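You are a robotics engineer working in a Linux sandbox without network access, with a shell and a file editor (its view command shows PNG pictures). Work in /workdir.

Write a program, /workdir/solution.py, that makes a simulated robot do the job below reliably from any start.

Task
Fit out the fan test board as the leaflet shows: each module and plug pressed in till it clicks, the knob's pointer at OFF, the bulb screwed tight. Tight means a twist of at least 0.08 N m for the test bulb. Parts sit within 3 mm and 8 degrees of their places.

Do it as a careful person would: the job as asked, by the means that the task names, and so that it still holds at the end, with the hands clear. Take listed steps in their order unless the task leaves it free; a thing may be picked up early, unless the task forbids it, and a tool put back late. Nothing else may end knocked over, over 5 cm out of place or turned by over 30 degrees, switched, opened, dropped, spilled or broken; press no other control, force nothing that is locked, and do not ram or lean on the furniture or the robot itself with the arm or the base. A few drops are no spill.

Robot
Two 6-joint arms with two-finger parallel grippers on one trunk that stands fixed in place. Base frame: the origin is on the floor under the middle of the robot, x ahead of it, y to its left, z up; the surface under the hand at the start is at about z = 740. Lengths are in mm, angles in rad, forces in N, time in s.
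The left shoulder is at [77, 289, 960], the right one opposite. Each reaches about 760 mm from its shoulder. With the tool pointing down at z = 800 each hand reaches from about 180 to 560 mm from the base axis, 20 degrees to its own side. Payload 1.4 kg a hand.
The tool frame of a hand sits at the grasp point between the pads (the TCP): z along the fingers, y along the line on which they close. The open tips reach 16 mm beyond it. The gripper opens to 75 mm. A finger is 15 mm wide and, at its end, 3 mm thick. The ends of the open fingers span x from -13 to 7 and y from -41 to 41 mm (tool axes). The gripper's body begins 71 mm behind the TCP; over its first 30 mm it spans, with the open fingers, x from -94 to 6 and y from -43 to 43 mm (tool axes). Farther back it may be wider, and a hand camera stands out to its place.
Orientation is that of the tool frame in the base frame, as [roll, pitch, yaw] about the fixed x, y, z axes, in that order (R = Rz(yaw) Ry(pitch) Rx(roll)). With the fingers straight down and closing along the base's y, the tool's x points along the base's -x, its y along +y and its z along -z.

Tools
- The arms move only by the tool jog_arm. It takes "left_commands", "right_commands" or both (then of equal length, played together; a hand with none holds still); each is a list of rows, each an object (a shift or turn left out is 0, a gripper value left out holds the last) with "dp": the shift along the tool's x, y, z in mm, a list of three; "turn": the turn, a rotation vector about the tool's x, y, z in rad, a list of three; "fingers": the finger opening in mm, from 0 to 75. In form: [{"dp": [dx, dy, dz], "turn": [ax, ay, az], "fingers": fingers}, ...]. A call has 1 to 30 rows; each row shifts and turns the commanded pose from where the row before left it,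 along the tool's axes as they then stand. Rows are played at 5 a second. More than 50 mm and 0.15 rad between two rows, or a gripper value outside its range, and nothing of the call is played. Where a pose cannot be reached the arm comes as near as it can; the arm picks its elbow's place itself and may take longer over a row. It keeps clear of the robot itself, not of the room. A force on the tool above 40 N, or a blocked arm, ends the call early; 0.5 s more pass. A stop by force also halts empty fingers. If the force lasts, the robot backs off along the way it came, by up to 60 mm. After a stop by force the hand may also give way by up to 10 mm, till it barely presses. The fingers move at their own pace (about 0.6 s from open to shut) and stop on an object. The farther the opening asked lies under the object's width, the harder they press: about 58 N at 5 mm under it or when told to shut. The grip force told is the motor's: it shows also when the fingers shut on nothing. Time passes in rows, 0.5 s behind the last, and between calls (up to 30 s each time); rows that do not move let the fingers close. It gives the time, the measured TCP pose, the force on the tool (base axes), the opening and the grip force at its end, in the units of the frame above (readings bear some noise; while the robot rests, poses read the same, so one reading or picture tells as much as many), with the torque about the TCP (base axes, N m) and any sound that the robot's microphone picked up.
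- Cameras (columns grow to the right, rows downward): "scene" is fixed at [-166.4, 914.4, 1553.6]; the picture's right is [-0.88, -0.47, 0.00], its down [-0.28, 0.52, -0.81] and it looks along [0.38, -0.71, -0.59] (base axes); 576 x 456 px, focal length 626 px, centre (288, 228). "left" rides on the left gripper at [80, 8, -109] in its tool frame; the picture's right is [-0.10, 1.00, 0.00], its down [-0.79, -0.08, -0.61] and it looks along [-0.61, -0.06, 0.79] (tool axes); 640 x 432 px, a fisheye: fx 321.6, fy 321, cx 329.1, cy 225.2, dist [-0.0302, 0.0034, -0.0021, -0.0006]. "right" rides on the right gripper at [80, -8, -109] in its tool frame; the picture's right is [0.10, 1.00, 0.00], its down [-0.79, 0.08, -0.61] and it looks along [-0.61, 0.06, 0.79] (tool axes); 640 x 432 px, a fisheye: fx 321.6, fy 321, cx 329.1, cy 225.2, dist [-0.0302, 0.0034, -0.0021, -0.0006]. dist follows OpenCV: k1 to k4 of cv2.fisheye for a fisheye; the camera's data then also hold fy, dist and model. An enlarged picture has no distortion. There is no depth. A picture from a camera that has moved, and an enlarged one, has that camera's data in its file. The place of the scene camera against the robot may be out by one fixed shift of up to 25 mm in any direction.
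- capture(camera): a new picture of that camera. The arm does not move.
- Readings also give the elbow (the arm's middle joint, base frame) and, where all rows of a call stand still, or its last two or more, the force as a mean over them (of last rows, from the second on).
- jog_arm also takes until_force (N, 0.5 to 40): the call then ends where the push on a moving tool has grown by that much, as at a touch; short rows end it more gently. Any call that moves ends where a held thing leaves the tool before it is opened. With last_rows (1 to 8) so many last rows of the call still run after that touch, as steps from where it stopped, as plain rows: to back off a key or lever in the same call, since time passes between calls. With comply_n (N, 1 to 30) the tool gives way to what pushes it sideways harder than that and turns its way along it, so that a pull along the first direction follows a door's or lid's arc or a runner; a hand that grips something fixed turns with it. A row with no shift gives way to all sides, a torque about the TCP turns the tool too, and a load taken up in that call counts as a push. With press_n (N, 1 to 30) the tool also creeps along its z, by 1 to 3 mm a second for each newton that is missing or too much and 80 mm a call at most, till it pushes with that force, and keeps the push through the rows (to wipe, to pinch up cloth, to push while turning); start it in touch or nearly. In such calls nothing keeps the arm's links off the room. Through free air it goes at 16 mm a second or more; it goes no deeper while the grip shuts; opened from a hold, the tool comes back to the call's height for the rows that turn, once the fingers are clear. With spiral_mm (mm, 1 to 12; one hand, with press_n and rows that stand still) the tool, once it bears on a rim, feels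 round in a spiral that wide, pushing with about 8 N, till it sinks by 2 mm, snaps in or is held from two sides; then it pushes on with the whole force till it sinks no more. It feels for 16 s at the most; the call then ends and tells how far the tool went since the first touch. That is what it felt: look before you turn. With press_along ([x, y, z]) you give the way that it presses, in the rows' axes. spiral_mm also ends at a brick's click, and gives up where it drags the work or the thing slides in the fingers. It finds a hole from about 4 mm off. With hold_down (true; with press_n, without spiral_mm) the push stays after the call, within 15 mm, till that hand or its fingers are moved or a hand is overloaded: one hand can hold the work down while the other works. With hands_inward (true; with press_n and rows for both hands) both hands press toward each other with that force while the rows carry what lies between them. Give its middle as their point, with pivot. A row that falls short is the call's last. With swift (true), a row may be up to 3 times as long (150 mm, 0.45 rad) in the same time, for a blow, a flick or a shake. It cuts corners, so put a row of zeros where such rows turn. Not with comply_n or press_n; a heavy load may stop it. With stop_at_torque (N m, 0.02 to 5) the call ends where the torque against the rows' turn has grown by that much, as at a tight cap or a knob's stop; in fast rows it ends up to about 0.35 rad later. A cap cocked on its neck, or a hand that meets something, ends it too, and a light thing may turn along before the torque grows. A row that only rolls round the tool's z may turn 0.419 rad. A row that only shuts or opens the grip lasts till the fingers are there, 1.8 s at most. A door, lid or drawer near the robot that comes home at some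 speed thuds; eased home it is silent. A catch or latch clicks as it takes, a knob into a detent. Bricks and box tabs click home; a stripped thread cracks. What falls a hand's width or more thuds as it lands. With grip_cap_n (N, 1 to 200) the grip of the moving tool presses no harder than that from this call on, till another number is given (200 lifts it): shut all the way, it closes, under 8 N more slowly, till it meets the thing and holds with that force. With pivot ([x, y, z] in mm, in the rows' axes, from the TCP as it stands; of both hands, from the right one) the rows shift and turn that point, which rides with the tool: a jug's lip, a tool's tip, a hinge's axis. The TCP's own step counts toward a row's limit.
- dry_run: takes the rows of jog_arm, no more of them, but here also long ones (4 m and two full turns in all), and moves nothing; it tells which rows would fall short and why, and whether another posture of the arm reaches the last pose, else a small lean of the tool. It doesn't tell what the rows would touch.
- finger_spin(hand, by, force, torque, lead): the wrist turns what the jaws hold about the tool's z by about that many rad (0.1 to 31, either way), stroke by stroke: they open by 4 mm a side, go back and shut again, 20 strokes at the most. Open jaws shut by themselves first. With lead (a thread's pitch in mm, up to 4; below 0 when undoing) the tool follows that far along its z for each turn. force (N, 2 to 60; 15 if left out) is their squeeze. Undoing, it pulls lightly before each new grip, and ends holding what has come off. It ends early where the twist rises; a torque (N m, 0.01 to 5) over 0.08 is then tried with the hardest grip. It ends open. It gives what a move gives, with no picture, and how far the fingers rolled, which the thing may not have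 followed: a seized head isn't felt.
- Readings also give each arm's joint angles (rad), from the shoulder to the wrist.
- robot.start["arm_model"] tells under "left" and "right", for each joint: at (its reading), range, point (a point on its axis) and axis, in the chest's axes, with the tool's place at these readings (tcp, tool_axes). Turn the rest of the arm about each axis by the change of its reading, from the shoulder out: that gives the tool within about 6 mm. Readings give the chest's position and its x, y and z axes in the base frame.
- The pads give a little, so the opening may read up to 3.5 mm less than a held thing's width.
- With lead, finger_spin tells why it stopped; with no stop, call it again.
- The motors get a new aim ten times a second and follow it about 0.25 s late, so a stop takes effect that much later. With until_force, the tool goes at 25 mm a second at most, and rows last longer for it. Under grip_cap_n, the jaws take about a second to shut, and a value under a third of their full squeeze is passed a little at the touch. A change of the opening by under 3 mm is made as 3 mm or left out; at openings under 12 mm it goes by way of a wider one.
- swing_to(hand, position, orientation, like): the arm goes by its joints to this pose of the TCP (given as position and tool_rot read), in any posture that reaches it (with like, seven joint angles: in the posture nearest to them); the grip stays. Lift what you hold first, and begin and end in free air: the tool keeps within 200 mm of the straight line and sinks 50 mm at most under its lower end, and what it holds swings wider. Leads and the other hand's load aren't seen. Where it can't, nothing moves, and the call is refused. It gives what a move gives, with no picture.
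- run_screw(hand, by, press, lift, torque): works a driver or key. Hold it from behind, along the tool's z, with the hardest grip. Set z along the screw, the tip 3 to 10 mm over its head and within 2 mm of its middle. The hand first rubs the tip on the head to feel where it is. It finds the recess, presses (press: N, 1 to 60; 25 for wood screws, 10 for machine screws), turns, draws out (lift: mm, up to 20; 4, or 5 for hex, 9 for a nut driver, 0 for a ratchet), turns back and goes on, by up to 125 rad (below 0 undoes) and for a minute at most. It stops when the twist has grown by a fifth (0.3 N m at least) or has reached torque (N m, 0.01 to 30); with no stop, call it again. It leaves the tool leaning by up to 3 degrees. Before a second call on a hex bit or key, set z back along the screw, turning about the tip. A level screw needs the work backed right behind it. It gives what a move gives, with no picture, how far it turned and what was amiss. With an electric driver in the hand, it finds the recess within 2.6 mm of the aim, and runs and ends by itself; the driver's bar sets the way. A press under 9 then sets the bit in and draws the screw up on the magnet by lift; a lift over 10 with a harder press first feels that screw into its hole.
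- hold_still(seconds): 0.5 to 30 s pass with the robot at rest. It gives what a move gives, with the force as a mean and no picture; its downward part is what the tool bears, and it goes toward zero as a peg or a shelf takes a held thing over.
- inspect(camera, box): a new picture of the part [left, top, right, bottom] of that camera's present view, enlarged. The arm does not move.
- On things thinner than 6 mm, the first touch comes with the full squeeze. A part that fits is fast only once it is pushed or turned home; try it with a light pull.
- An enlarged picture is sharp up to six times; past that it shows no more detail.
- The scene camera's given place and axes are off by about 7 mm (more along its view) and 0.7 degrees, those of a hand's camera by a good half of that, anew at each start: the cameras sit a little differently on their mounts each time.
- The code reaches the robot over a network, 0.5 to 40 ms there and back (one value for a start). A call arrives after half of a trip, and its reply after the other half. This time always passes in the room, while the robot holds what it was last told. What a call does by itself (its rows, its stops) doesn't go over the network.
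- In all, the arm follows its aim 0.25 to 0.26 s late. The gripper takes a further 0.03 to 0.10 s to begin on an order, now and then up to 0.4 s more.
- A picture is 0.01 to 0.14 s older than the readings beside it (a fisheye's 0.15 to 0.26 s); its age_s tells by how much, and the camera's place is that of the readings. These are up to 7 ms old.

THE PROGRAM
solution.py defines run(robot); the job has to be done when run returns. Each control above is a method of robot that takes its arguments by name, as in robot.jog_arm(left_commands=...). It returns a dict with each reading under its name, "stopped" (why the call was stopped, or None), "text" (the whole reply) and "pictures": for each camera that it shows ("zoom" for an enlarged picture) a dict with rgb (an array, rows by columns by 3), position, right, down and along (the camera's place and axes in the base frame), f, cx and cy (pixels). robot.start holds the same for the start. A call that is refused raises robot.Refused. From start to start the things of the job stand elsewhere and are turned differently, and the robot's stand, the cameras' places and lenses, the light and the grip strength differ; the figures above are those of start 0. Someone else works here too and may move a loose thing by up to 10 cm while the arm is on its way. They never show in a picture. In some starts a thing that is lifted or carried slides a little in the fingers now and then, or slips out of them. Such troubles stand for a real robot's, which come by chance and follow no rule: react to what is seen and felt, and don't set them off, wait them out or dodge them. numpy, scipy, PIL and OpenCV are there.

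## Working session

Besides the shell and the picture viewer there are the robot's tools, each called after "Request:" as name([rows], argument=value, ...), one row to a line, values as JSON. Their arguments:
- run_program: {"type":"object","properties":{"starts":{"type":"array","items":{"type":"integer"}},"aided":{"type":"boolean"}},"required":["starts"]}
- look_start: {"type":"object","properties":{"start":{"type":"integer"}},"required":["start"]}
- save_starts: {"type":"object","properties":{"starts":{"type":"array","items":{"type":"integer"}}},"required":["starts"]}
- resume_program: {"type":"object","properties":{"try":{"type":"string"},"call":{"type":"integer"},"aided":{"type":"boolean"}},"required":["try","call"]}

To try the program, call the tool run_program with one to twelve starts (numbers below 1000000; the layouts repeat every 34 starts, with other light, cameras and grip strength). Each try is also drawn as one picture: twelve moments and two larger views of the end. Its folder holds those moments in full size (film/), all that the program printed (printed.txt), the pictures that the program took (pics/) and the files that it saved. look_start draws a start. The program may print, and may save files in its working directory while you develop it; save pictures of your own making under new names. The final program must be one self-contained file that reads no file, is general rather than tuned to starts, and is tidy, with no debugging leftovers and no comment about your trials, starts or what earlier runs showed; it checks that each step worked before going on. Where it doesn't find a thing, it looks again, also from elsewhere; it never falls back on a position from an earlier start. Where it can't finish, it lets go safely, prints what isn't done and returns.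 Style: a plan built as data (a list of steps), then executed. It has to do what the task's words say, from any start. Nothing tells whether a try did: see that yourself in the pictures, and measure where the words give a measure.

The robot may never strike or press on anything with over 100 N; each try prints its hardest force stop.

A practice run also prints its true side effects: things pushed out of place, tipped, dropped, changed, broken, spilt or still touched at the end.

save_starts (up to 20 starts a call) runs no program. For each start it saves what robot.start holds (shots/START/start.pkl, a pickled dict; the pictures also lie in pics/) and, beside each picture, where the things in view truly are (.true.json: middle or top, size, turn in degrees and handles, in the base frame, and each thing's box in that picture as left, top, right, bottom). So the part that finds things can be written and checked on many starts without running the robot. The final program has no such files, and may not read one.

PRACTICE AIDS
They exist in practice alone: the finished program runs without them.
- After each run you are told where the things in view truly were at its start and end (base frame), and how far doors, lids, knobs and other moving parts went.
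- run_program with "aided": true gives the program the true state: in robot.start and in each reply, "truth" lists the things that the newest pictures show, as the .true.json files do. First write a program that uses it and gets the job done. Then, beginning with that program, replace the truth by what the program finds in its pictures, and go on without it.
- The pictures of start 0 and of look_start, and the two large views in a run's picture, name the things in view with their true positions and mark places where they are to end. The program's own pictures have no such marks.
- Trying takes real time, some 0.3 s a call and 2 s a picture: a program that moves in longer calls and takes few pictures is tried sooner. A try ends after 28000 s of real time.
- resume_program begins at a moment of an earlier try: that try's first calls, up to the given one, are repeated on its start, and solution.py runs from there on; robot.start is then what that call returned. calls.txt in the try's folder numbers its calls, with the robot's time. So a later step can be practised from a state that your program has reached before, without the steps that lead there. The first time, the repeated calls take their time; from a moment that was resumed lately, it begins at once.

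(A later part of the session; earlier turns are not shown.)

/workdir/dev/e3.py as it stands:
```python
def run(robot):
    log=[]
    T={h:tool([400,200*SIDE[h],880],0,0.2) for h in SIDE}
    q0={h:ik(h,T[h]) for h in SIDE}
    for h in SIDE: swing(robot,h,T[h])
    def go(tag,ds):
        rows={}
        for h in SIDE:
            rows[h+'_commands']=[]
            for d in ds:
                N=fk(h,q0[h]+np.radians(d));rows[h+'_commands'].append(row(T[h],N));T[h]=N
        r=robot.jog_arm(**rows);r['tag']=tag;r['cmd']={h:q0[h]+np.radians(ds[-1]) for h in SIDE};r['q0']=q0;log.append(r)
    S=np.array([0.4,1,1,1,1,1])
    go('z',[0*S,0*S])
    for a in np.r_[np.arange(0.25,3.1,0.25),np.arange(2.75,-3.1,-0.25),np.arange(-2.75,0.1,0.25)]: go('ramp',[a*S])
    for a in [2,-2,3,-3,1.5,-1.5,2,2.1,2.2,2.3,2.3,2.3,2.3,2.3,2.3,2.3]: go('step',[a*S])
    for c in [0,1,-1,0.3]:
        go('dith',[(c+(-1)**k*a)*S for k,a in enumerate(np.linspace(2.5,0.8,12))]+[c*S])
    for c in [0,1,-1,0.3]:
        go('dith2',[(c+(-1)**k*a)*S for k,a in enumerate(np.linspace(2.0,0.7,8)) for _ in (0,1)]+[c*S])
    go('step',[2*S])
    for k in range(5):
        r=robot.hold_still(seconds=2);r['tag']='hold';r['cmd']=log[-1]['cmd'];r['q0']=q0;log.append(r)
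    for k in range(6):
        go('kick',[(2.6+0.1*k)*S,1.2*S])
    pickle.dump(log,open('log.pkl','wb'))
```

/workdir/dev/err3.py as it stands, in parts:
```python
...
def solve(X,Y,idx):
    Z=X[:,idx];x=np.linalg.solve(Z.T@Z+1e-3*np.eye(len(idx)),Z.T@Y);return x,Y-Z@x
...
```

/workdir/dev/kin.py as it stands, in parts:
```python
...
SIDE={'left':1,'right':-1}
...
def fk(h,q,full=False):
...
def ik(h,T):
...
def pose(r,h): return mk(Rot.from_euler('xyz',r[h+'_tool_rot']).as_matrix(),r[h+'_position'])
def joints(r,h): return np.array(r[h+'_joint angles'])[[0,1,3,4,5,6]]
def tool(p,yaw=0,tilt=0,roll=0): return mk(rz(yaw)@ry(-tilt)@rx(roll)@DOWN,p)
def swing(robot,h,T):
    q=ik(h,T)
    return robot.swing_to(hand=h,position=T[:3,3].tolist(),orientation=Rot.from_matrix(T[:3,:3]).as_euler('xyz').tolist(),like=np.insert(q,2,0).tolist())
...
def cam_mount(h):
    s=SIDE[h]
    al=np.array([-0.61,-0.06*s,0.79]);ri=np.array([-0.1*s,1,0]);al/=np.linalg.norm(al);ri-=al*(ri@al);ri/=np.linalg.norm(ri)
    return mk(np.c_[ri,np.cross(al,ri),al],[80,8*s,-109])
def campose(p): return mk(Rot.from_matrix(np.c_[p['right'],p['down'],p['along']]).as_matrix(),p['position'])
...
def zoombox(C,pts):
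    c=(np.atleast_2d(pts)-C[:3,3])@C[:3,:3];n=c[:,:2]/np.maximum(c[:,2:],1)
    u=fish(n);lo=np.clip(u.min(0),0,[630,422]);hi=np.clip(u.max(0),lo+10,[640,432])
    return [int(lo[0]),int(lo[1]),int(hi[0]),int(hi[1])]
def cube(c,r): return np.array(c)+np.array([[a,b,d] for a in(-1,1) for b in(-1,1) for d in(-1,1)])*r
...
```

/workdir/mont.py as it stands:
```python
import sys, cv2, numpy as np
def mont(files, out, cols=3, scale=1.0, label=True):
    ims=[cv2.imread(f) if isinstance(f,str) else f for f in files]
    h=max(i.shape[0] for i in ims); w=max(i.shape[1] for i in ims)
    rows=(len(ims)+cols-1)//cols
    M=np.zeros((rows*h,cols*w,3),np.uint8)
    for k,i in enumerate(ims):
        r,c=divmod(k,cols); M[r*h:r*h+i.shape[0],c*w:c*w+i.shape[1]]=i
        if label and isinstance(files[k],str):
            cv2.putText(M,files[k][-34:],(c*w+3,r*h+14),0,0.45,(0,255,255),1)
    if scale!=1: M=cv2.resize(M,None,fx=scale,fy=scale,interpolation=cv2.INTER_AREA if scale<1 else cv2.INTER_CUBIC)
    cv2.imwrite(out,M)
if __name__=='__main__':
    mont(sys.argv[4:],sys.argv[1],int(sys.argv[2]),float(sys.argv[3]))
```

```bash
cd /workdir; cat > dev/a3.py <<'EOF'
import sys; sys.path.insert(0,'/workdir/dev')
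from kin import *
def jac(h,q):
    T,P,ax=fk(h,q,True);return np.array([np.r_[np.cross(a,T[:3,3]-p)/1000,a] for p,a in zip(P,ax)]).T
for s in [0,2]:
  L=pickle.load(open(f'/workdir/runs/005_start{s}/log.pkl','rb'))
  for h in SIDE:
    E=[];TAU=[]
    for l in L:
        q=joints(l,h);tau=jac(h,q).T@np.r_[l[h+'_wrist_force'],l[h+'_torque']]
        E.append(q-l['cmd'][h]);TAU.append(tau)
        if s==0 and h=='left': print(l['tag'],'%.2f'%np.degrees(l['cmd'][h]-l['q0'][h])[1],np.degrees(q-l['q0'][h]),np.degrees(q-l['cmd'][h]),tau)
    E=np.array(E);TAU=np.array(TAU)
    print(s,h,[np.polyfit(E[:,j],TAU[:,j],1).round(2).tolist() for j in range(6)],np.degrees(E[5:12].mean(0)),np.degrees(E[26:36].mean(0)))
EOF
python3 dev/a3.py
```

```text
Traceback (most recent call last):
  File "/workdir/dev/a3.py", line 6, in <module>
    L=pickle.load(open(f'/workdir/runs/005_start{s}/log.pkl','rb'))
                  ~~~~^^^^^^^^^^^^^^^^^^^^^^^^^^^^^^^^^^^^^^^^^^^^
FileNotFoundError: [Errno 2] No such file or directory: '/workdir/runs/005_start0/log.pkl'
```

```bash
cd /workdir; sed -i 's/S=np.array(\[0.4,1,1,1,1,1\])/S=np.array([0.4,1,-1,1,1,1])/; s/r=robot.jog_arm(\*\*rows);/r=robot.jog_arm(**rows,swift=tag=="step");/; s/np.linspace(2.5,0.8,12)/np.linspace(2.2,0.8,12)/' dev/e3.py; sed -i 's/for a in \[2,-2,3,-3,1.5,-1.5,2,2.1/for a in [2,-2,3,-3,1.5,-1.5,2,2.1/; s/2.3,2.3,2.3,2.3,2.3,2.3,2.3\]/2.3,2.3,0]/' dev/e3.py; cat dev/kin.py dev/e3.py > solution.py; sed -i 's/005_start/006_start/; s/for s in \[0,2\]/for s in [0]/' dev/a3.py
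```

```text
(no output)
```

Request:
run_program(starts=[0])

```text
start 0: the program ran to its end; ended at 96 s after 83 calls; force stops 0; side effects: none; picture: runs/006_start0/film.png
truly, at the start (base frame, mm): bulb holder middle [396.0, 208.0, 763.0], turned 97.0 degrees; capacitor socket middle [493.0, 232.0, 753.0], turned -9.0 degrees; two-pin socket middle [273.0, -26.0, 753.0], turned 34.0 degrees; three-pin socket middle [431.0, 306.0, 753.0], turned -176.0 degrees; main switch middle [283.0, -263.0, 755.0], turned 77.0 degrees; fuse base middle [336.0, 344.0, 753.0], turned 127.0 degrees; pilot lamp middle [325.0, -97.0, 756.0], turned 121.0 degrees; rocker switch middle [257.0, 113.0, 755.0], turned -120.0 degrees; rocker switch middle [338.0, -16.0, 755.0], turned -3.0 degrees; rocker switch middle [488.0, -434.0, 755.0], turned -154.0 degrees; fan regulator middle [331.0, 275.0, 759.0], turned 83.0 degrees; test bulb middle [576.0, -79.0, 776.0], turned 157.0 degrees; fuse carrier middle [373.0, 53.0, 749.0], turned 16.0 degrees; regulator knob middle [384.0, -45.0, 749.0], turned 88.0 degrees; test capacitor middle [566.0, 36.0, 752.0], turned -28.0 degrees; test capacitor middle [416.0, -320.0, 766.0], turned 1.0 degrees
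truly, at the end (base frame, mm): bulb holder middle [396.0, 208.0, 763.0], turned 97.0 degrees; capacitor socket middle [493.0, 232.0, 753.0], turned -9.0 degrees; two-pin socket middle [273.0, -26.0, 753.0], turned 34.0 degrees; three-pin socket middle [431.0, 306.0, 753.0], turned -176.0 degrees; main switch middle [283.0, -263.0, 755.0], turned 77.0 degrees; fuse base middle [336.0, 344.0, 753.0], turned 127.0 degrees; pilot lamp middle [325.0, -97.0, 756.0], turned 121.0 degrees; rocker switch middle [257.0, 113.0, 755.0], turned -120.0 degrees; rocker switch middle [338.0, -16.0, 755.0], turned -3.0 degrees; rocker switch middle [488.0, -434.0, 755.0], turned -154.0 degrees; fan regulator middle [331.0, 275.0, 759.0], turned 83.0 degrees; test bulb middle [576.0, -79.0, 776.0], turned 157.0 degrees; fuse carrier middle [373.0, 53.0, 749.0], turned 16.0 degrees; regulator knob middle [384.0, -45.0, 749.0], turned 88.0 degrees; test capacitor middle [566.0, 36.0, 752.0], turned -28.0 degrees; test capacitor middle [416.0, -320.0, 766.0], turned 1.0 degrees
```

```bash
cd /workdir; python3 dev/a3.py
```

```text
z 0.00 [-0.41 -0.75 -0.56  1.14 -0.94  0.98] [-0.41 -0.75 -0.56  1.14 -0.94  0.98] [-0.21 -0.66 -0.66 -0.1   0.01  0.1 ]
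ramp 0.25 [-0.36 -0.75 -0.56  1.14 -0.82  0.98] [-0.46 -1.   -0.31  0.89 -1.07  0.73] [-0.18 -0.34  0.26  0.47 -0.01  0.02]
ramp 0.50 [-0.36 -0.75 -0.56  1.14 -0.82  0.98] [-0.56 -1.25 -0.06  0.64 -1.32  0.48] [-0.49 -0.2   0.46  0.58  0.16 -0.04]
ramp 0.75 [-0.24 -0.64 -0.56  1.14 -0.65  1.03] [-0.54 -1.39  0.19  0.39 -1.4   0.28] [-0.07 -0.58 -0.15  0.28 -0.08 -0.01]
ramp 1.00 [ 0.04 -0.35 -0.56  1.14 -0.02  1.03] [-0.36 -1.35  0.44  0.14 -1.02  0.03] [-0.23  0.32  1.16  0.86  0.02 -0.06]
ramp 1.25 [ 0.04  0.05 -0.68  1.14  0.09  1.03] [-0.46 -1.2   0.57 -0.11 -1.16 -0.22] [-0.5   0.69  1.61  0.99  0.17 -0.12]
ramp 1.50 [ 0.04  0.05 -0.68  1.14  0.09  1.03] [-0.56 -1.45  0.82 -0.36 -1.41 -0.47] [-0.6   0.16  1.19  0.99  0.2  -0.13]
ramp 1.75 [ 0.27  0.97 -1.08  1.25  0.49  1.15] [-0.43 -0.78  0.67 -0.5  -1.26 -0.6 ] [-0.27  0.71  2.31  1.58  0.07 -0.2 ]
ramp 2.00 [ 0.27  0.97 -1.14  1.25  0.55  1.15] [-0.53 -1.03  0.86 -0.75 -1.45 -0.85] [-0.32  1.01  2.33  1.4   0.08 -0.18]
ramp 2.25 [ 0.67  1.08 -1.14  1.25  1.18  1.26] [-0.23 -1.17  1.11 -1.   -1.07 -0.99] [-0.24  0.75  2.45  1.72  0.1  -0.19]
ramp 2.50 [ 0.67  1.14 -1.25  1.37  1.18  1.55] [-0.33 -1.36  1.25 -1.13 -1.32 -0.95] [ 0.17  0.72  2.2   1.49 -0.16 -0.1 ]
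ramp 2.75 [ 0.67  1.43 -1.48  1.65  1.7   1.84] [-0.43 -1.32  1.27 -1.1  -1.05 -0.91] [-0.22  0.73  2.55  1.77  0.06 -0.21]
ramp 3.00 [ 0.67  1.43 -1.48  1.65  1.7   1.95] [-0.53 -1.57  1.52 -1.35 -1.3  -1.05] [-0.45  0.44  2.06  1.51  0.14 -0.21]
ramp 2.75 [ 0.67  1.43 -1.48  1.65  1.7   1.95] [-0.43 -1.32  1.27 -1.1  -1.05 -0.8 ] [ 0.    1.2   2.64  1.56 -0.09 -0.14]
ramp 2.50 [ 0.67  1.43 -1.54  1.77  1.7   1.84] [-0.33 -1.07  0.96 -0.73 -0.8  -0.66] [-0.09  0.65  2.03  1.4   0.01 -0.15]
ramp 2.25 [ 0.67  1.43 -1.54  1.77  1.7   1.84] [-0.23 -0.82  0.71 -0.48 -0.55 -0.41] [ 0.01  0.76  1.75  1.06 -0.02 -0.11]
ramp 2.00 [ 0.67  1.43 -1.54  1.65  1.7   1.84] [-0.13 -0.57  0.46 -0.35 -0.3  -0.16] [ 0.14  0.59  1.25  0.73 -0.08 -0.05]
ramp 1.75 [ 0.56  1.43 -1.54  1.65  1.58  1.84] [-0.14 -0.32  0.21 -0.1  -0.17  0.09] [-0.    0.47  0.47  0.12 -0.02  0.02]
ramp 1.50 [ 0.56  1.43 -1.54  1.65  1.58  1.84] [-0.04 -0.07 -0.04  0.15  0.08  0.34] [-0.26 -0.05  0.17  0.15  0.1   0.02]
ramp 1.25 [ 0.56  1.43 -1.48  1.65  1.47  1.78] [ 0.06  0.18 -0.23  0.4   0.22  0.53] [-0.23 -0.12 -0.5  -0.34  0.09  0.03]
ramp 1.00 [ 0.56  1.43 -1.48  1.65  1.47  1.78] [ 0.16  0.43 -0.48  0.65  0.47  0.78] [-0.11 -0.28 -0.58 -0.37  0.09  0.04]
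ramp 0.75 [ 0.33  1.43 -1.48  1.65  1.35  1.55] [ 0.03  0.68 -0.73  0.9   0.6   0.8 ] [ 0.01 -0.58 -1.27 -0.71  0.04  0.12]
ramp 0.50 [ 0.33  1.43 -1.48  1.65  1.35  1.55] [ 0.13  0.93 -0.98  1.15  0.85  1.05] [-0.02 -0.41 -0.91 -0.52  0.07  0.09]
ramp 0.25 [ 0.33  1.37 -0.97  1.37  1.35  1.38] [ 0.23  1.12 -0.72  1.12  1.1   1.13] [ 0.03 -0.57 -1.83 -1.23  0.    0.15]
ramp 0.00 [ 0.33  1.37 -0.56  1.02  1.3   1.15] [ 0.33  1.37 -0.56  1.02  1.3   1.15] [-0.02 -0.49 -2.03 -1.46  0.09  0.17]
ramp -0.25 [ 0.33  1.37 -0.56  1.02  0.95  0.86] [ 0.43  1.62 -0.81  1.27  1.2   1.11] [ 0.16 -0.5  -1.87 -1.33 -0.03  0.19]
ramp -0.50 [ 0.16  1.37 -0.56  0.74  0.49  0.46] [ 0.36  1.87 -1.06  1.24  0.99  0.96] [ 0.25 -0.61 -2.02 -1.36 -0.08  0.18]
ramp -0.75 [ 0.16  1.08 -0.28  0.62  0.38  0.29] [ 0.46  1.83 -1.03  1.37  1.13  1.04] [ 0.3  -0.45 -2.08 -1.53 -0.15  0.24]
ramp -1.00 [ 0.04  0.57  0.24  0.05  0.15 -0.23] [ 0.44  1.57 -0.76  1.05  1.15  0.77] [ 0.29 -0.62 -2.22 -1.53 -0.13  0.23]
ramp -1.25 [ 0.04  0.57  0.24 -0.06  0.15 -0.34] [ 0.54  1.82 -1.01  1.19  1.4   0.91] [ 0.58 -0.02 -1.6  -1.34 -0.24  0.26]
ramp -1.50 [-0.24  0.57  0.35 -0.06 -0.25 -0.34] [ 0.36  2.07 -1.15  1.44  1.25  1.16] [ 0.28 -0.52 -2.14 -1.51 -0.1   0.21]
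ramp -1.75 [-0.24 -0.12  0.93 -0.58 -0.54 -0.63] [ 0.46  1.63 -0.82  1.17  1.21  1.12] [ 0.53  0.03 -1.52 -1.3  -0.21  0.2 ]
ramp -2.00 [-0.36 -0.52  1.33 -0.98 -0.71 -0.91] [ 0.44  1.48 -0.67  1.02  1.29  1.09] [ 0.33 -0.23 -1.79 -1.43 -0.11  0.17]
ramp -2.25 [-0.36 -0.52  1.44 -1.15 -0.82 -1.14] [ 0.54  1.73 -0.81  1.1   1.43  1.11] [ 0.47 -0.45 -1.92 -1.38 -0.19  0.24]
ramp -2.50 [-0.76 -0.64  1.44 -1.15 -1.45 -1.54] [ 0.24  1.86 -1.06  1.35  1.05  0.96] [ 0.16 -0.46 -1.98 -1.37 -0.06  0.16]
ramp -2.75 [-0.76 -0.87  1.61 -1.27 -1.51 -1.83] [ 0.34  1.88 -1.14  1.48  1.24  0.92] [ 0.12 -0.14 -1.81 -1.47 -0.04  0.15]
ramp -3.00 [-0.82 -1.15  2.13 -1.96 -1.86 -2.23] [ 0.38  1.85 -0.87  1.04  1.14  0.77] [ 0.34 -0.41 -2.03 -1.49 -0.1   0.19]
ramp -2.75 [-0.82 -1.27  2.24 -1.96 -1.86 -2.23] [ 0.28  1.48 -0.51  0.79  0.89  0.52] [-0.32 -0.68 -2.41 -1.64  0.21  0.14]
ramp -2.50 [-0.82 -1.15  2.13 -1.96 -1.86 -2.23] [ 0.18  1.35 -0.37  0.54  0.64  0.27] [-0.05 -0.23 -0.87 -0.62  0.07  0.05]
ramp -2.25 [-0.82 -1.27  2.13 -1.96 -1.86 -2.23] [ 0.08  0.98 -0.12  0.29  0.39  0.02] [-0.06  0.24 -0.65 -0.71  0.05  0.02]
ramp -2.00 [-0.76 -1.15  2.13 -1.96 -1.74 -2.23] [ 0.04  0.85  0.13  0.04  0.26 -0.23] [ 0.19 -0.   -0.43 -0.36 -0.1   0.05]
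ramp -1.75 [-0.64 -1.15  2.13 -1.96 -1.63 -2.12] [ 0.06  0.6   0.38 -0.21  0.12 -0.37] [-0.15  0.39  0.13 -0.16  0.1  -0.07]
ramp -1.50 [-0.64 -1.15  2.13 -1.96 -1.63 -2.12] [-0.04  0.35  0.63 -0.46 -0.13 -0.62] [ 0.06  0.39  0.16 -0.11 -0.01 -0.02]
ramp -1.25 [-0.64 -1.15  2.13 -1.84 -1.51 -2.06] [-0.14  0.1   0.88 -0.59 -0.26 -0.81] [-0.06  0.68  1.17  0.57 -0.02 -0.12]
ramp -1.00 [-0.53 -1.15  2.13 -1.84 -1.51 -1.95] [-0.13 -0.15  1.13 -0.84 -0.51 -0.95] [-0.11  0.66  0.99  0.42  0.05 -0.09]
ramp -0.75 [-0.53 -1.15  2.01 -1.84 -1.51 -1.66] [-0.23 -0.4   1.26 -1.09 -0.76 -0.91] [-0.29  0.8   1.7   0.96  0.08 -0.16]
ramp -0.50 [-0.53 -1.15  1.44 -1.44 -1.51 -1.43] [-0.33 -0.65  0.94 -0.94 -1.01 -0.93] [ 0.06  0.74  1.91  1.16 -0.05 -0.13]
ramp -0.25 [-0.53 -1.15  1.33 -1.27 -1.51 -1.43] [-0.43 -0.9   1.08 -1.02 -1.26 -1.18] [ 0.06  1.01  2.15  1.24 -0.04 -0.19]
ramp 0.00 [-0.53 -1.04  1.21 -1.15 -1.34 -1.14] [-0.53 -1.04  1.21 -1.15 -1.34 -1.14] [-0.31  0.8   2.34  1.53  0.1  -0.18]
step 2.00 [ 0.44  0.45 -0.28  0.22  0.49  0.63] [-0.36 -1.55  1.72 -1.78 -1.51 -1.37] [-0.18  0.45  1.9   1.36  0.06 -0.17]
step -2.00 [-0.13 -0.12  1.04 -0.35 -0.31 -0.51] [ 0.67  1.88 -0.96  1.65  1.69  1.49] [ 0.07 -0.16 -1.95 -1.59  0.03  0.14]
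step 3.00 [ 0.96  1.65 -1.88  1.02  1.58  1.66] [-0.24 -1.35  1.12 -1.98 -1.42 -1.34] [-0.03  0.85  1.99  1.23 -0.02 -0.15]
step -3.00 [-0.93 -1.27  1.96 -0.75 -0.94 -1.32] [ 0.27  1.73 -1.04  2.25  2.06  1.68] [ 0.17 -0.51 -1.94 -1.37 -0.1   0.18]
step 1.50 [ 0.27  0.28 -0.28 -0.24  0.09  0.06] [-0.33 -1.22  1.22 -1.74 -1.41 -1.44] [ 0.    0.76  2.07  1.34 -0.02 -0.17]
step -1.50 [-0.01  0.16  0.41 -0.18 -0.25 -0.51] [ 0.59  1.66 -1.09  1.32  1.25  0.99] [ 0.17 -0.61 -2.13 -1.47 -0.03  0.18]
step 2.00 [ 0.33  0.57 -0.68  0.45  0.78  0.86] [-0.47 -1.43  1.32 -1.55 -1.22 -1.14] [-0.27  0.83  2.31  1.49  0.07 -0.19]
step 2.10 [ 0.33  0.85 -0.97  0.97  0.89  0.98] [-0.51 -1.25  1.13 -1.13 -1.21 -1.12] [-0.11  0.72  2.22  1.47  0.04 -0.23]
step 2.20 [ 0.33  0.85 -0.97  0.97  0.89  1.26] [-0.55 -1.35  1.23 -1.23 -1.31 -0.94] [-0.92  0.82  2.54  1.69  0.36 -0.27]
step 2.30 [ 0.44  0.85 -0.97  0.97  0.95  1.26] [-0.48 -1.45  1.33 -1.33 -1.35 -1.04] [-0.14  0.62  1.74  1.12 -0.01 -0.16]
step 2.30 [ 0.44  0.97 -0.97  0.97  0.95  1.38] [-0.48 -1.33  1.33 -1.33 -1.35 -0.92] [-0.38  0.58  1.95  1.38  0.16 -0.24]
step 0.00 [ 0.16  0.85 -0.85  0.85  0.67  0.98] [ 0.16  0.85 -0.85  0.85  0.67  0.98] [ 0.04 -0.98 -1.86 -0.99  0.03  0.11]
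dith 0.00 [ 0.16  0.74 -0.16  0.45  0.55  0.29] [ 0.16  0.74 -0.16  0.45  0.55  0.29] [-0.07 -0.47 -1.06 -0.58  0.07  0.05]
dith 1.00 [ 0.27  0.85 -0.56  0.62  0.78  0.75] [-0.13 -0.15  0.44 -0.38 -0.22 -0.25] [-0.07  0.66  1.21  0.67  0.01 -0.05]
dith -1.00 [-0.13 -0.06  0.93 -0.58 -0.31 -0.63] [ 0.27  0.94 -0.07  0.42  0.69  0.37] [ 0.03 -0.11 -0.7  -0.52  0.05  0.08]
dith 0.30 [ 0.04  0.05  0.12 -0.18  0.09  0.06] [-0.08 -0.25  0.42 -0.48 -0.21 -0.24] [ 0.14  0.21  0.59  0.35 -0.07 -0.  ]
dith2 0.00 [-0.01  0.45  0.12  0.16  0.09 -0.06] [-0.01  0.45  0.12  0.16  0.09 -0.06] [ 0.09  0.35  0.19 -0.02 -0.03 -0.  ]
dith2 1.00 [ 0.33  1.25 -0.79  0.97  0.95  1.03] [-0.07  0.25  0.21 -0.03 -0.05  0.03] [-0.04 -0.06 -0.54 -0.46  0.    0.02]
dith2 -1.00 [-0.41 -0.87  1.56 -1.04 -0.82 -1.03] [-0.01  0.13  0.56 -0.04  0.18 -0.03] [ 0.27 -0.19 -0.03  0.1  -0.14  0.05]
dith2 0.30 [ 0.04  0.74 -0.39  0.45  0.26  0.29] [-0.08  0.44 -0.09  0.15 -0.04 -0.01] [-0.21 -0.56 -0.93 -0.45  0.07  0.  ]
step 2.00 [ 0.33  0.85 -0.68  0.62  0.78  0.75] [-0.47 -1.15  1.32 -1.38 -1.22 -1.25] [-0.28  0.76  2.15  1.38  0.1  -0.22]
hold 2.00 [ 0.33  1.08 -1.08  0.85  0.89  1.15] [-0.47 -0.92  0.92 -1.15 -1.11 -0.85] [-0.33  0.54  1.87  1.28  0.1  -0.14]
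hold 2.00 [ 0.33  1.08 -1.14  0.85  0.89  1.15] [-0.47 -0.92  0.86 -1.15 -1.11 -0.85] [-0.17  0.82  1.96  1.17  0.05 -0.18]
hold 2.00 [ 0.44  1.08 -1.14  0.85  0.89  1.15] [-0.36 -0.92  0.86 -1.15 -1.11 -0.85] [-0.07  0.47  1.67  1.15  0.01 -0.17]
hold 2.00 [ 0.44  1.08 -1.25  0.85  0.89  1.15] [-0.36 -0.92  0.75 -1.15 -1.11 -0.85] [-0.3   0.54  1.71  1.13  0.08 -0.19]
hold 2.00 [ 0.44  1.14 -1.25  0.97  0.89  1.15] [-0.36 -0.86  0.75 -1.03 -1.11 -0.85] [-0.14  0.53  1.5   0.96 -0.04 -0.13]
kick 1.20 [ 0.44  1.08 -1.25  0.97  1.18  1.26] [-0.04 -0.12 -0.05 -0.23 -0.02  0.06] [-0.58 -0.06  0.12  0.14  0.28 -0.1 ]
kick 1.20 [ 0.44  1.14 -1.25  1.14  1.18  1.26] [-0.04 -0.06 -0.05 -0.06 -0.02  0.06] [-0.21 -0.27 -0.29 -0.09  0.06 -0.02]
kick 1.20 [ 0.44  1.14 -1.25  1.14  1.18  1.38] [-0.04 -0.06 -0.05 -0.06 -0.02  0.18] [-0.34 -0.17  0.01  0.14  0.14 -0.02]
kick 1.20 [ 0.44  1.14 -1.25  1.14  1.3   1.38] [-0.04 -0.06 -0.05 -0.06  0.1   0.18] [-0.16 -0.03 -0.18 -0.16  0.07 -0.02]
kick 1.20 [ 0.44  1.14 -1.25  1.14  1.35  1.43] [-0.04 -0.06 -0.05 -0.06  0.15  0.23] [ 0.07 -0.31 -0.39 -0.15 -0.02 -0.02]
kick 1.20 [ 0.56  1.25 -1.25  1.25  1.35  1.55] [ 0.08  0.05 -0.05  0.05  0.15  0.35] [ 0.15 -0.19 -0.36 -0.22 -0.09  0.1 ]
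0 left [[30.23, -0.02], [-19.43, 0.14], [105.59, -0.13], [-57.32, 0.09], [-2.37, 0.01], [9.15, -0.01]] [-0.42 -1.19  0.94 -0.71 -1.24 -0.71] [ 0.42  1.77 -0.95  1.24  1.21  1.  ]
0 right [[33.16, -0.01], [-21.14, 0.2], [105.09, -0.03], [-49.46, 0.14], [-3.92, 0.0], [9.48, 0.0]] [-0.43 -1.25  0.96 -0.35 -0.93 -0.72] [ 0.42  1.87 -0.9   1.39  0.89  0.84]
```

```bash
cd /workdir; cat > dev/a3b.py <<'EOF'
import sys; sys.path.insert(0,'/workdir/dev')
from kin import *
def jac(h,q):
    T,P,ax=fk(h,q,True);return np.array([np.r_[np.cross(a,T[:3,3]-p)/1000,a] for p,a in zip(P,ax)]).T
L=pickle.load(open(f'/workdir/runs/006_start0/log.pkl','rb'))
h='left'
for l in L[8:14]+L[30:36]:
    q=joints(l,h);J=jac(h,q);e=q-l['cmd'][h]
    w=np.linalg.solve(J.T,e*[80,80,80,10,10,10])
    print(np.degrees(e),np.r_[l[h+'_wrist_force'],l[h+'_torque']],w)
print(J)
EOF
python3 dev/a3b.py
```

```text
[-0.53 -1.03  0.86 -0.75 -1.45 -0.85] [-5.5   2.8  -1.8  -0.12 -0.05 -0.08] [-10.2    5.77  -1.65  -1.47  -2.61  -0.2 ]
[-0.23 -1.17  1.11 -1.   -1.07 -0.99] [-6.6   2.9  -0.6  -0.04 -0.02 -0.07] [-12.85   5.56  -2.41  -1.43  -3.3   -0.27]
[-0.33 -1.36  1.25 -1.13 -1.32 -0.95] [-6.2   1.5  -0.8  -0.11 -0.04 -0.05] [-14.61   6.52  -2.64  -1.68  -3.75  -0.27]
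[-0.43 -1.32  1.27 -1.1  -1.05 -0.91] [-7.1   3.   -0.6  -0.09 -0.08 -0.09] [-14.5    6.87  -2.72  -1.69  -3.73  -0.28]
[-0.53 -1.57  1.52 -1.35 -1.3  -1.05] [-5.9   3.3   0.   -0.12 -0.07 -0.08] [-17.3    8.25  -3.3   -2.04  -4.46  -0.33]
[-0.43 -1.32  1.27 -1.1  -1.05 -0.8 ] [-6.4   2.1  -2.2  -0.13 -0.05 -0.07] [-14.51   6.82  -2.72  -1.69  -3.74  -0.26]
[ 0.36  2.07 -1.15  1.44  1.25  1.16] [ 6.1  -2.9   0.2   0.1   0.09  0.1 ] [17.28 -7.19  1.    1.83  4.46  0.23]
[ 0.46  1.63 -0.82  1.17  1.21  1.12] [ 5.1  -3.3  -1.2   0.1   0.09  0.08] [12.83 -6.26  0.59  1.56  3.34  0.21]
[ 0.44  1.48 -0.67  1.02  1.29  1.09] [ 5.5  -2.8  -0.7   0.08  0.02  0.07] [11.08 -5.66  0.27  1.43  2.88  0.2 ]
[ 0.54  1.73 -0.81  1.1   1.43  1.11] [ 5.3  -3.3   0.1   0.1   0.06  0.12] [13.06 -6.65  0.3   1.66  3.38  0.2 ]
[ 0.24  1.86 -1.06  1.35  1.05  0.96] [ 5.8  -2.4   0.3   0.09  0.13  0.08] [15.8  -5.95  1.1   1.54  4.08  0.13]
[ 0.34  1.88 -1.14  1.48  1.24  0.92] [ 6.   -2.3  -0.9   0.06  0.07  0.07] [16.32 -6.5   1.44  1.69  4.23  0.12]
[[-0.1  -0.08 -0.32 -0.24  0.04 -0.  ]
 [-0.34  0.02  0.09  0.06  0.16 -0.04]
 [ 0.   -0.33 -0.24 -0.01 -0.01  0.  ]
 [-0.    0.26  0.26  0.26  0.95 -0.2 ]
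 [-0.    0.97  0.97  0.97 -0.26  0.03]
 [-1.    0.    0.    0.    0.2   0.98]]
```

```bash
cd /workdir; python3 - <<'EOF'
import sys; sys.path.insert(0,'/workdir/dev')
from kin import *
np.set_printoptions(precision=4)
for h in SIDE:
    Ms=[]
    for s in range(20):
        d=pickle.load(open(f'/workdir/shots/{s}/start.pkl','rb'));Ms.append(np.linalg.inv(pose(d,h))@campose(d['pictures'][h]))
    Ms=np.array(Ms);print(Ms.mean(0),Ms.std(0)[:3,3],Ms.std(0)[:3,:3].max())
d=pickle.load(open(f'/workdir/shots/0/start.pkl','rb'));p=d['pictures']['right'];C=campose(p)
for u in [(287,95),(124,82)]:
    m=(np.array(u)-[329.1,225.2])/321.3;r=np.linalg.norm(m);t=r*(1+0.03*r*r);v=C[:3,:3]@np.r_[m/r*np.sin(t),np.cos(t)];print(C[:3,3]+v*(770-C[2,3])/v[2])
EOF
cat > dev/e4.py <<'EOF'
def viewpose(h,tgt,az,el,dist):
    best=None
    for daz in np.radians([0,15,-15,30,-30,50,-50,70,-70]):
      for de in np.radians([0,8,-8,16,-16,25,-25]):
        for dd in (1,1.25,1.5,1.9):
          for up in (0.25,0.4):
            a=az+daz;e=el+de
            c=tgt+dist*dd*np.array([-np.cos(a)*np.cos(e),-np.sin(a)*np.cos(e),np.sin(e)])
            T=tool([0,0,0],a,np.pi/2-e-0.655+up);T[:3,3]=c-T[:3,:3]@[80,8*SIDE[h],-109]
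            q=ik(h,T)
            if q is None or q[2]<0.45 or T[2,3]<850 or c[2]<850 or T[0,3]>560 or c[0]<200: continue
            cost=abs(daz)+2*abs(de)+(dd-1)*0.6+up*0.1
            if best is None or cost<best[0]: best=(cost,T)
    return None if best is None else best[1]
def run(robot):
    log=[]
    rng=np.random.default_rng(1)
    parts=[(t['name'],np.array(t['centre'])) for t in robot.start['truth']]+[('neon',np.array([302,-168,760.])),('plug',np.array([283,-392,760.]))]
    robot.jog_arm(left_commands=[{'fingers':0}],right_commands=[{'fingers':0}])
    park={h:tool([250,400*SIDE[h],1030],0,0) for h in SIDE}
    B=np.array([479,22,775.])
    def shot(h,T,tag,pts):
        try: swing(robot,h,T)
        except robot.Refused as e: print(tag,e);return
        r=robot.hold_still(seconds=0.8)
        C=pose(r,h)@cam_mount(h)
        z=robot.inspect(camera=h,box=zoombox(C,pts))
        r['pic']=z['pictures']['zoom'];r['h']=h;r['cmd']=T;r['tag']=tag;r.pop('truth',None);log.append(r)
    for h,o in [('left','right'),('right','left')]:
        s=SIDE[h]
        swing(robot,o,park[o])
        n=0
        while n<12:
            T=tool([rng.uniform(220,520),s*rng.uniform(-80,450),rng.uniform(880,1020)],rng.uniform(-1.9,1.9),rng.uniform(-0.8,0.5),rng.uniform(-0.4,0.4))
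            if ik(h,T) is None: continue
            C=T@cam_mount(h);c=(B-C[:3,3])@C[:3,:3]
            if not(abs(c[0]/c[2])<0.5 and -0.45<c[1]/c[2]<0.0 and c[2]>0) or C[2,3]<930: continue
            shot(h,T,'board',cube(B,[80,150,0]));n+=1
        for name,c in parts:
            if (c[1]>20)!=(h=='left'): continue
            a0=np.arctan2(c[1]-300*s,c[0]-60)
            for da,el,dist in [(0,1.35,200),(1.0,0.5,220),(-1.0,0.5,220),(0,0.5,220)]:
                T=viewpose(h,c,a0+da,el,dist)
                if T is not None: shot(h,T,name,cube(c,38 if 'capacitor s' in name or 'bulb' in name else 30))
    for h in SIDE: swing(robot,h,park[h])
    for w in (0,40,75):
        robot.jog_arm(left_commands=[{'fingers':w}]*4)
        z=robot.inspect(camera='left',box=[200,130,460,390]);log.append({'pic':z['pictures']['zoom'],'tag':'own%d'%w,'h':'left'})
    robot.jog_arm(left_commands=[{'fingers':30}]*4)
    for yaw in (0,-np.pi/2,-np.pi/4):
        T=tool([380,140,900],yaw,0);swing(robot,'left',T);c=np.array([380,140,950.])
        V=tool([380,-130,950],np.pi/2,0.9)
        shot('right',V,'grip',cube(c,80));log[-1]['other']=pose(log[-1],'left')
        shot('right',V,'grip',cube(c+[0,0,50],150));log[-1]['other']=pose(log[-1],'left')
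    pickle.dump(log,open('log.pkl','wb'))
EOF
cat dev/kin.py dev/e4.py > solution.py; python3 -c "
import sys; sys.path.insert(0,'/workdir/dev')
from kin import *
print(ik('right',tool([380,-130,950],np.pi/2,0.9)),[ik('left',tool([380,140,900],y,0)) for y in (0,-1.57)])"
```

```text
[[  -0.0979   -0.7867   -0.6095   80.0876]
 [   0.9952   -0.0774   -0.06      8.0773]
 [   0.       -0.6124    0.7905 -108.944 ]
 [   0.        0.        0.        1.    ]] [0.4858 0.5202 0.1299] 0.0013529585294647349
[[   0.0974   -0.7869   -0.6094   79.8806]
 [   0.9952    0.077     0.0596   -7.9011]
 [   0.0001   -0.6123    0.7907 -109.5698]
 [   0.        0.        0.        1.    ]] [0.5902 0.6512 0.19  ] 0.001115402658121511
[ 316.7675 -167.2581  770.    ]
[ 298.4728 -363.1339  770.    ]
[ 0.21  0.17  1.89  0.83  0.7  -1.25] [array([0.41, 0.52, 1.49, 1.13, 1.57, 0.41]), array([ 0.57,  0.45,  1.6 ,  1.1 ,  1.57, -1.  ])]
```

```bash
cd /workdir; sed -i "s/\[302,-168,760.\]/[312,-165,760.]/; s/\[283,-392,760.\]/[296,-362,760.]/" dev/e4.py; cat dev/kin.py dev/e4.py > solution.py; python3 - <<'EOF'
import sys; sys.path.insert(0,'/workdir/dev')
from kin import *
A=pickle.load(open('/workdir/tmp/A.pkl','rb'))
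for s in A:
  for h in SIDE:
    Ms=np.array([np.linalg.inv(pose(l,h))@campose(l['pic']) for l in A[s] if l['h']==h])
    F=np.array([np.linalg.inv(fk(h,joints(l,h)))@campose(l['pic']) for l in A[s] if l['h']==h])
    print(s,h,Ms.mean(0)[:3,3],Ms.std(0)[:3,3],Ms.std(0)[:3,:3].max().round(4),F.mean(0)[:3,3],F.std(0)[:3,3])
EOF
```

```text
0 left [  80.36    8.23 -109.24] [0.54 0.45 0.21] 0.0011 [  80.38    8.2  -109.33] [0.59 0.41 0.24]
0 right [  79.7    -7.44 -109.34] [0.48 0.61 0.18] 0.0007 [  79.65   -7.43 -109.37] [0.56 0.62 0.21]
2 left [  79.96    8.25 -109.24] [0.58 0.26 0.19] 0.0007 [  79.93    8.21 -109.25] [0.57 0.29 0.32]
2 right [  79.52   -7.86 -109.34] [0.31 0.54 0.22] 0.0008 [  79.58   -7.85 -109.3 ] [0.4  0.57 0.24]
5 left [  79.87    8.32 -109.21] [0.6  0.41 0.22] 0.0016 [  79.98    8.27 -109.25] [0.63 0.38 0.3 ]
5 right [  79.44   -7.78 -109.42] [0.32 0.59 0.22] 0.0013 [  79.31   -7.72 -109.4 ] [0.37 0.63 0.24]
```

Request:
run_program(starts=[0], aided=true)

```text
start 0: the program ran to its end; ended at 299 s after 318 calls; force stops 0; side effects: none; picture: runs/007_start0/film.png
truly, at the start (base frame, mm): bulb holder middle [396.0, 208.0, 763.0], turned 97.0 degrees; capacitor socket middle [493.0, 232.0, 753.0], turned -9.0 degrees; two-pin socket middle [273.0, -26.0, 753.0], turned 34.0 degrees; three-pin socket middle [431.0, 306.0, 753.0], turned -176.0 degrees; main switch middle [283.0, -263.0, 755.0], turned 77.0 degrees; fuse base middle [336.0, 344.0, 753.0], turned 127.0 degrees; pilot lamp middle [325.0, -97.0, 756.0], turned 121.0 degrees; rocker switch middle [257.0, 113.0, 755.0], turned -120.0 degrees; rocker switch middle [338.0, -16.0, 755.0], turned -3.0 degrees; rocker switch middle [488.0, -434.0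, 755.0], turned -154.0 degrees; fan regulator middle [331.0, 275.0, 759.0], turned 83.0 degrees; test bulb middle [576.0, -79.0, 776.0], turned 157.0 degrees; fuse carrier middle [373.0, 53.0, 749.0], turned 16.0 degrees; regulator knob middle [384.0, -45.0, 749.0], turned 88.0 degrees; test capacitor middle [566.0, 36.0, 752.0], turned -28.0 degrees; test capacitor middle [416.0, -320.0, 766.0], turned 1.0 degrees
truly, at the end (base frame, mm): bulb holder middle [396.0, 208.0, 763.0], turned 97.0 degrees; capacitor socket middle [493.0, 232.0, 753.0], turned -9.0 degrees; two-pin socket middle [273.0, -26.0, 753.0], turned 34.0 degrees; three-pin socket middle [431.0, 306.0, 753.0], turned -176.0 degrees; main switch middle [283.0, -263.0, 755.0], turned 77.0 degrees; fuse base middle [336.0, 344.0, 753.0], turned 127.0 degrees; pilot lamp middle [325.0, -97.0, 756.0], turned 121.0 degrees; rocker switch middle [257.0, 113.0, 755.0], turned -120.0 degrees; rocker switch middle [338.0, -16.0, 755.0], turned -3.0 degrees; rocker switch middle [488.0, -434.0, 755.0], turned -154.0 degrees; fan regulator middle [331.0, 275.0, 759.0], turned 83.0 degrees; test bulb middle [576.0, -79.0, 776.0], turned 157.0 degrees; fuse carrier middle [373.0, 53.0, 749.0], turned 16.0 degrees; regulator knob middle [384.0, -45.0, 749.0], turned 88.0 degrees; test capacitor middle [566.0, 36.0, 752.0], turned -28.0 degrees; test capacitor middle [416.0, -320.0, 766.0], turned 1.0 degrees
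```

```bash
cd /workdir; python3 - <<'EOF'
import pickle,cv2,numpy as np
from mont import mont
L=pickle.load(open('runs/007_start0/log.pkl','rb'))
P=[(i,l) for i,l in enumerate(L) if l['tag']!='board']
ims=[]
for i,l in P:
    im=l['pic']['rgb'][::-1,::-1,::-1].copy();cv2.putText(im,f"{i} {l['tag']}",(5,30),0,1,(0,255,255),2);ims.append(im)
print(len(ims))
for k in range(4): mont(ims[k*20:k*20+20],f'tmp/p{k}.png',5,0.6)
EOF
```

```text
80
```

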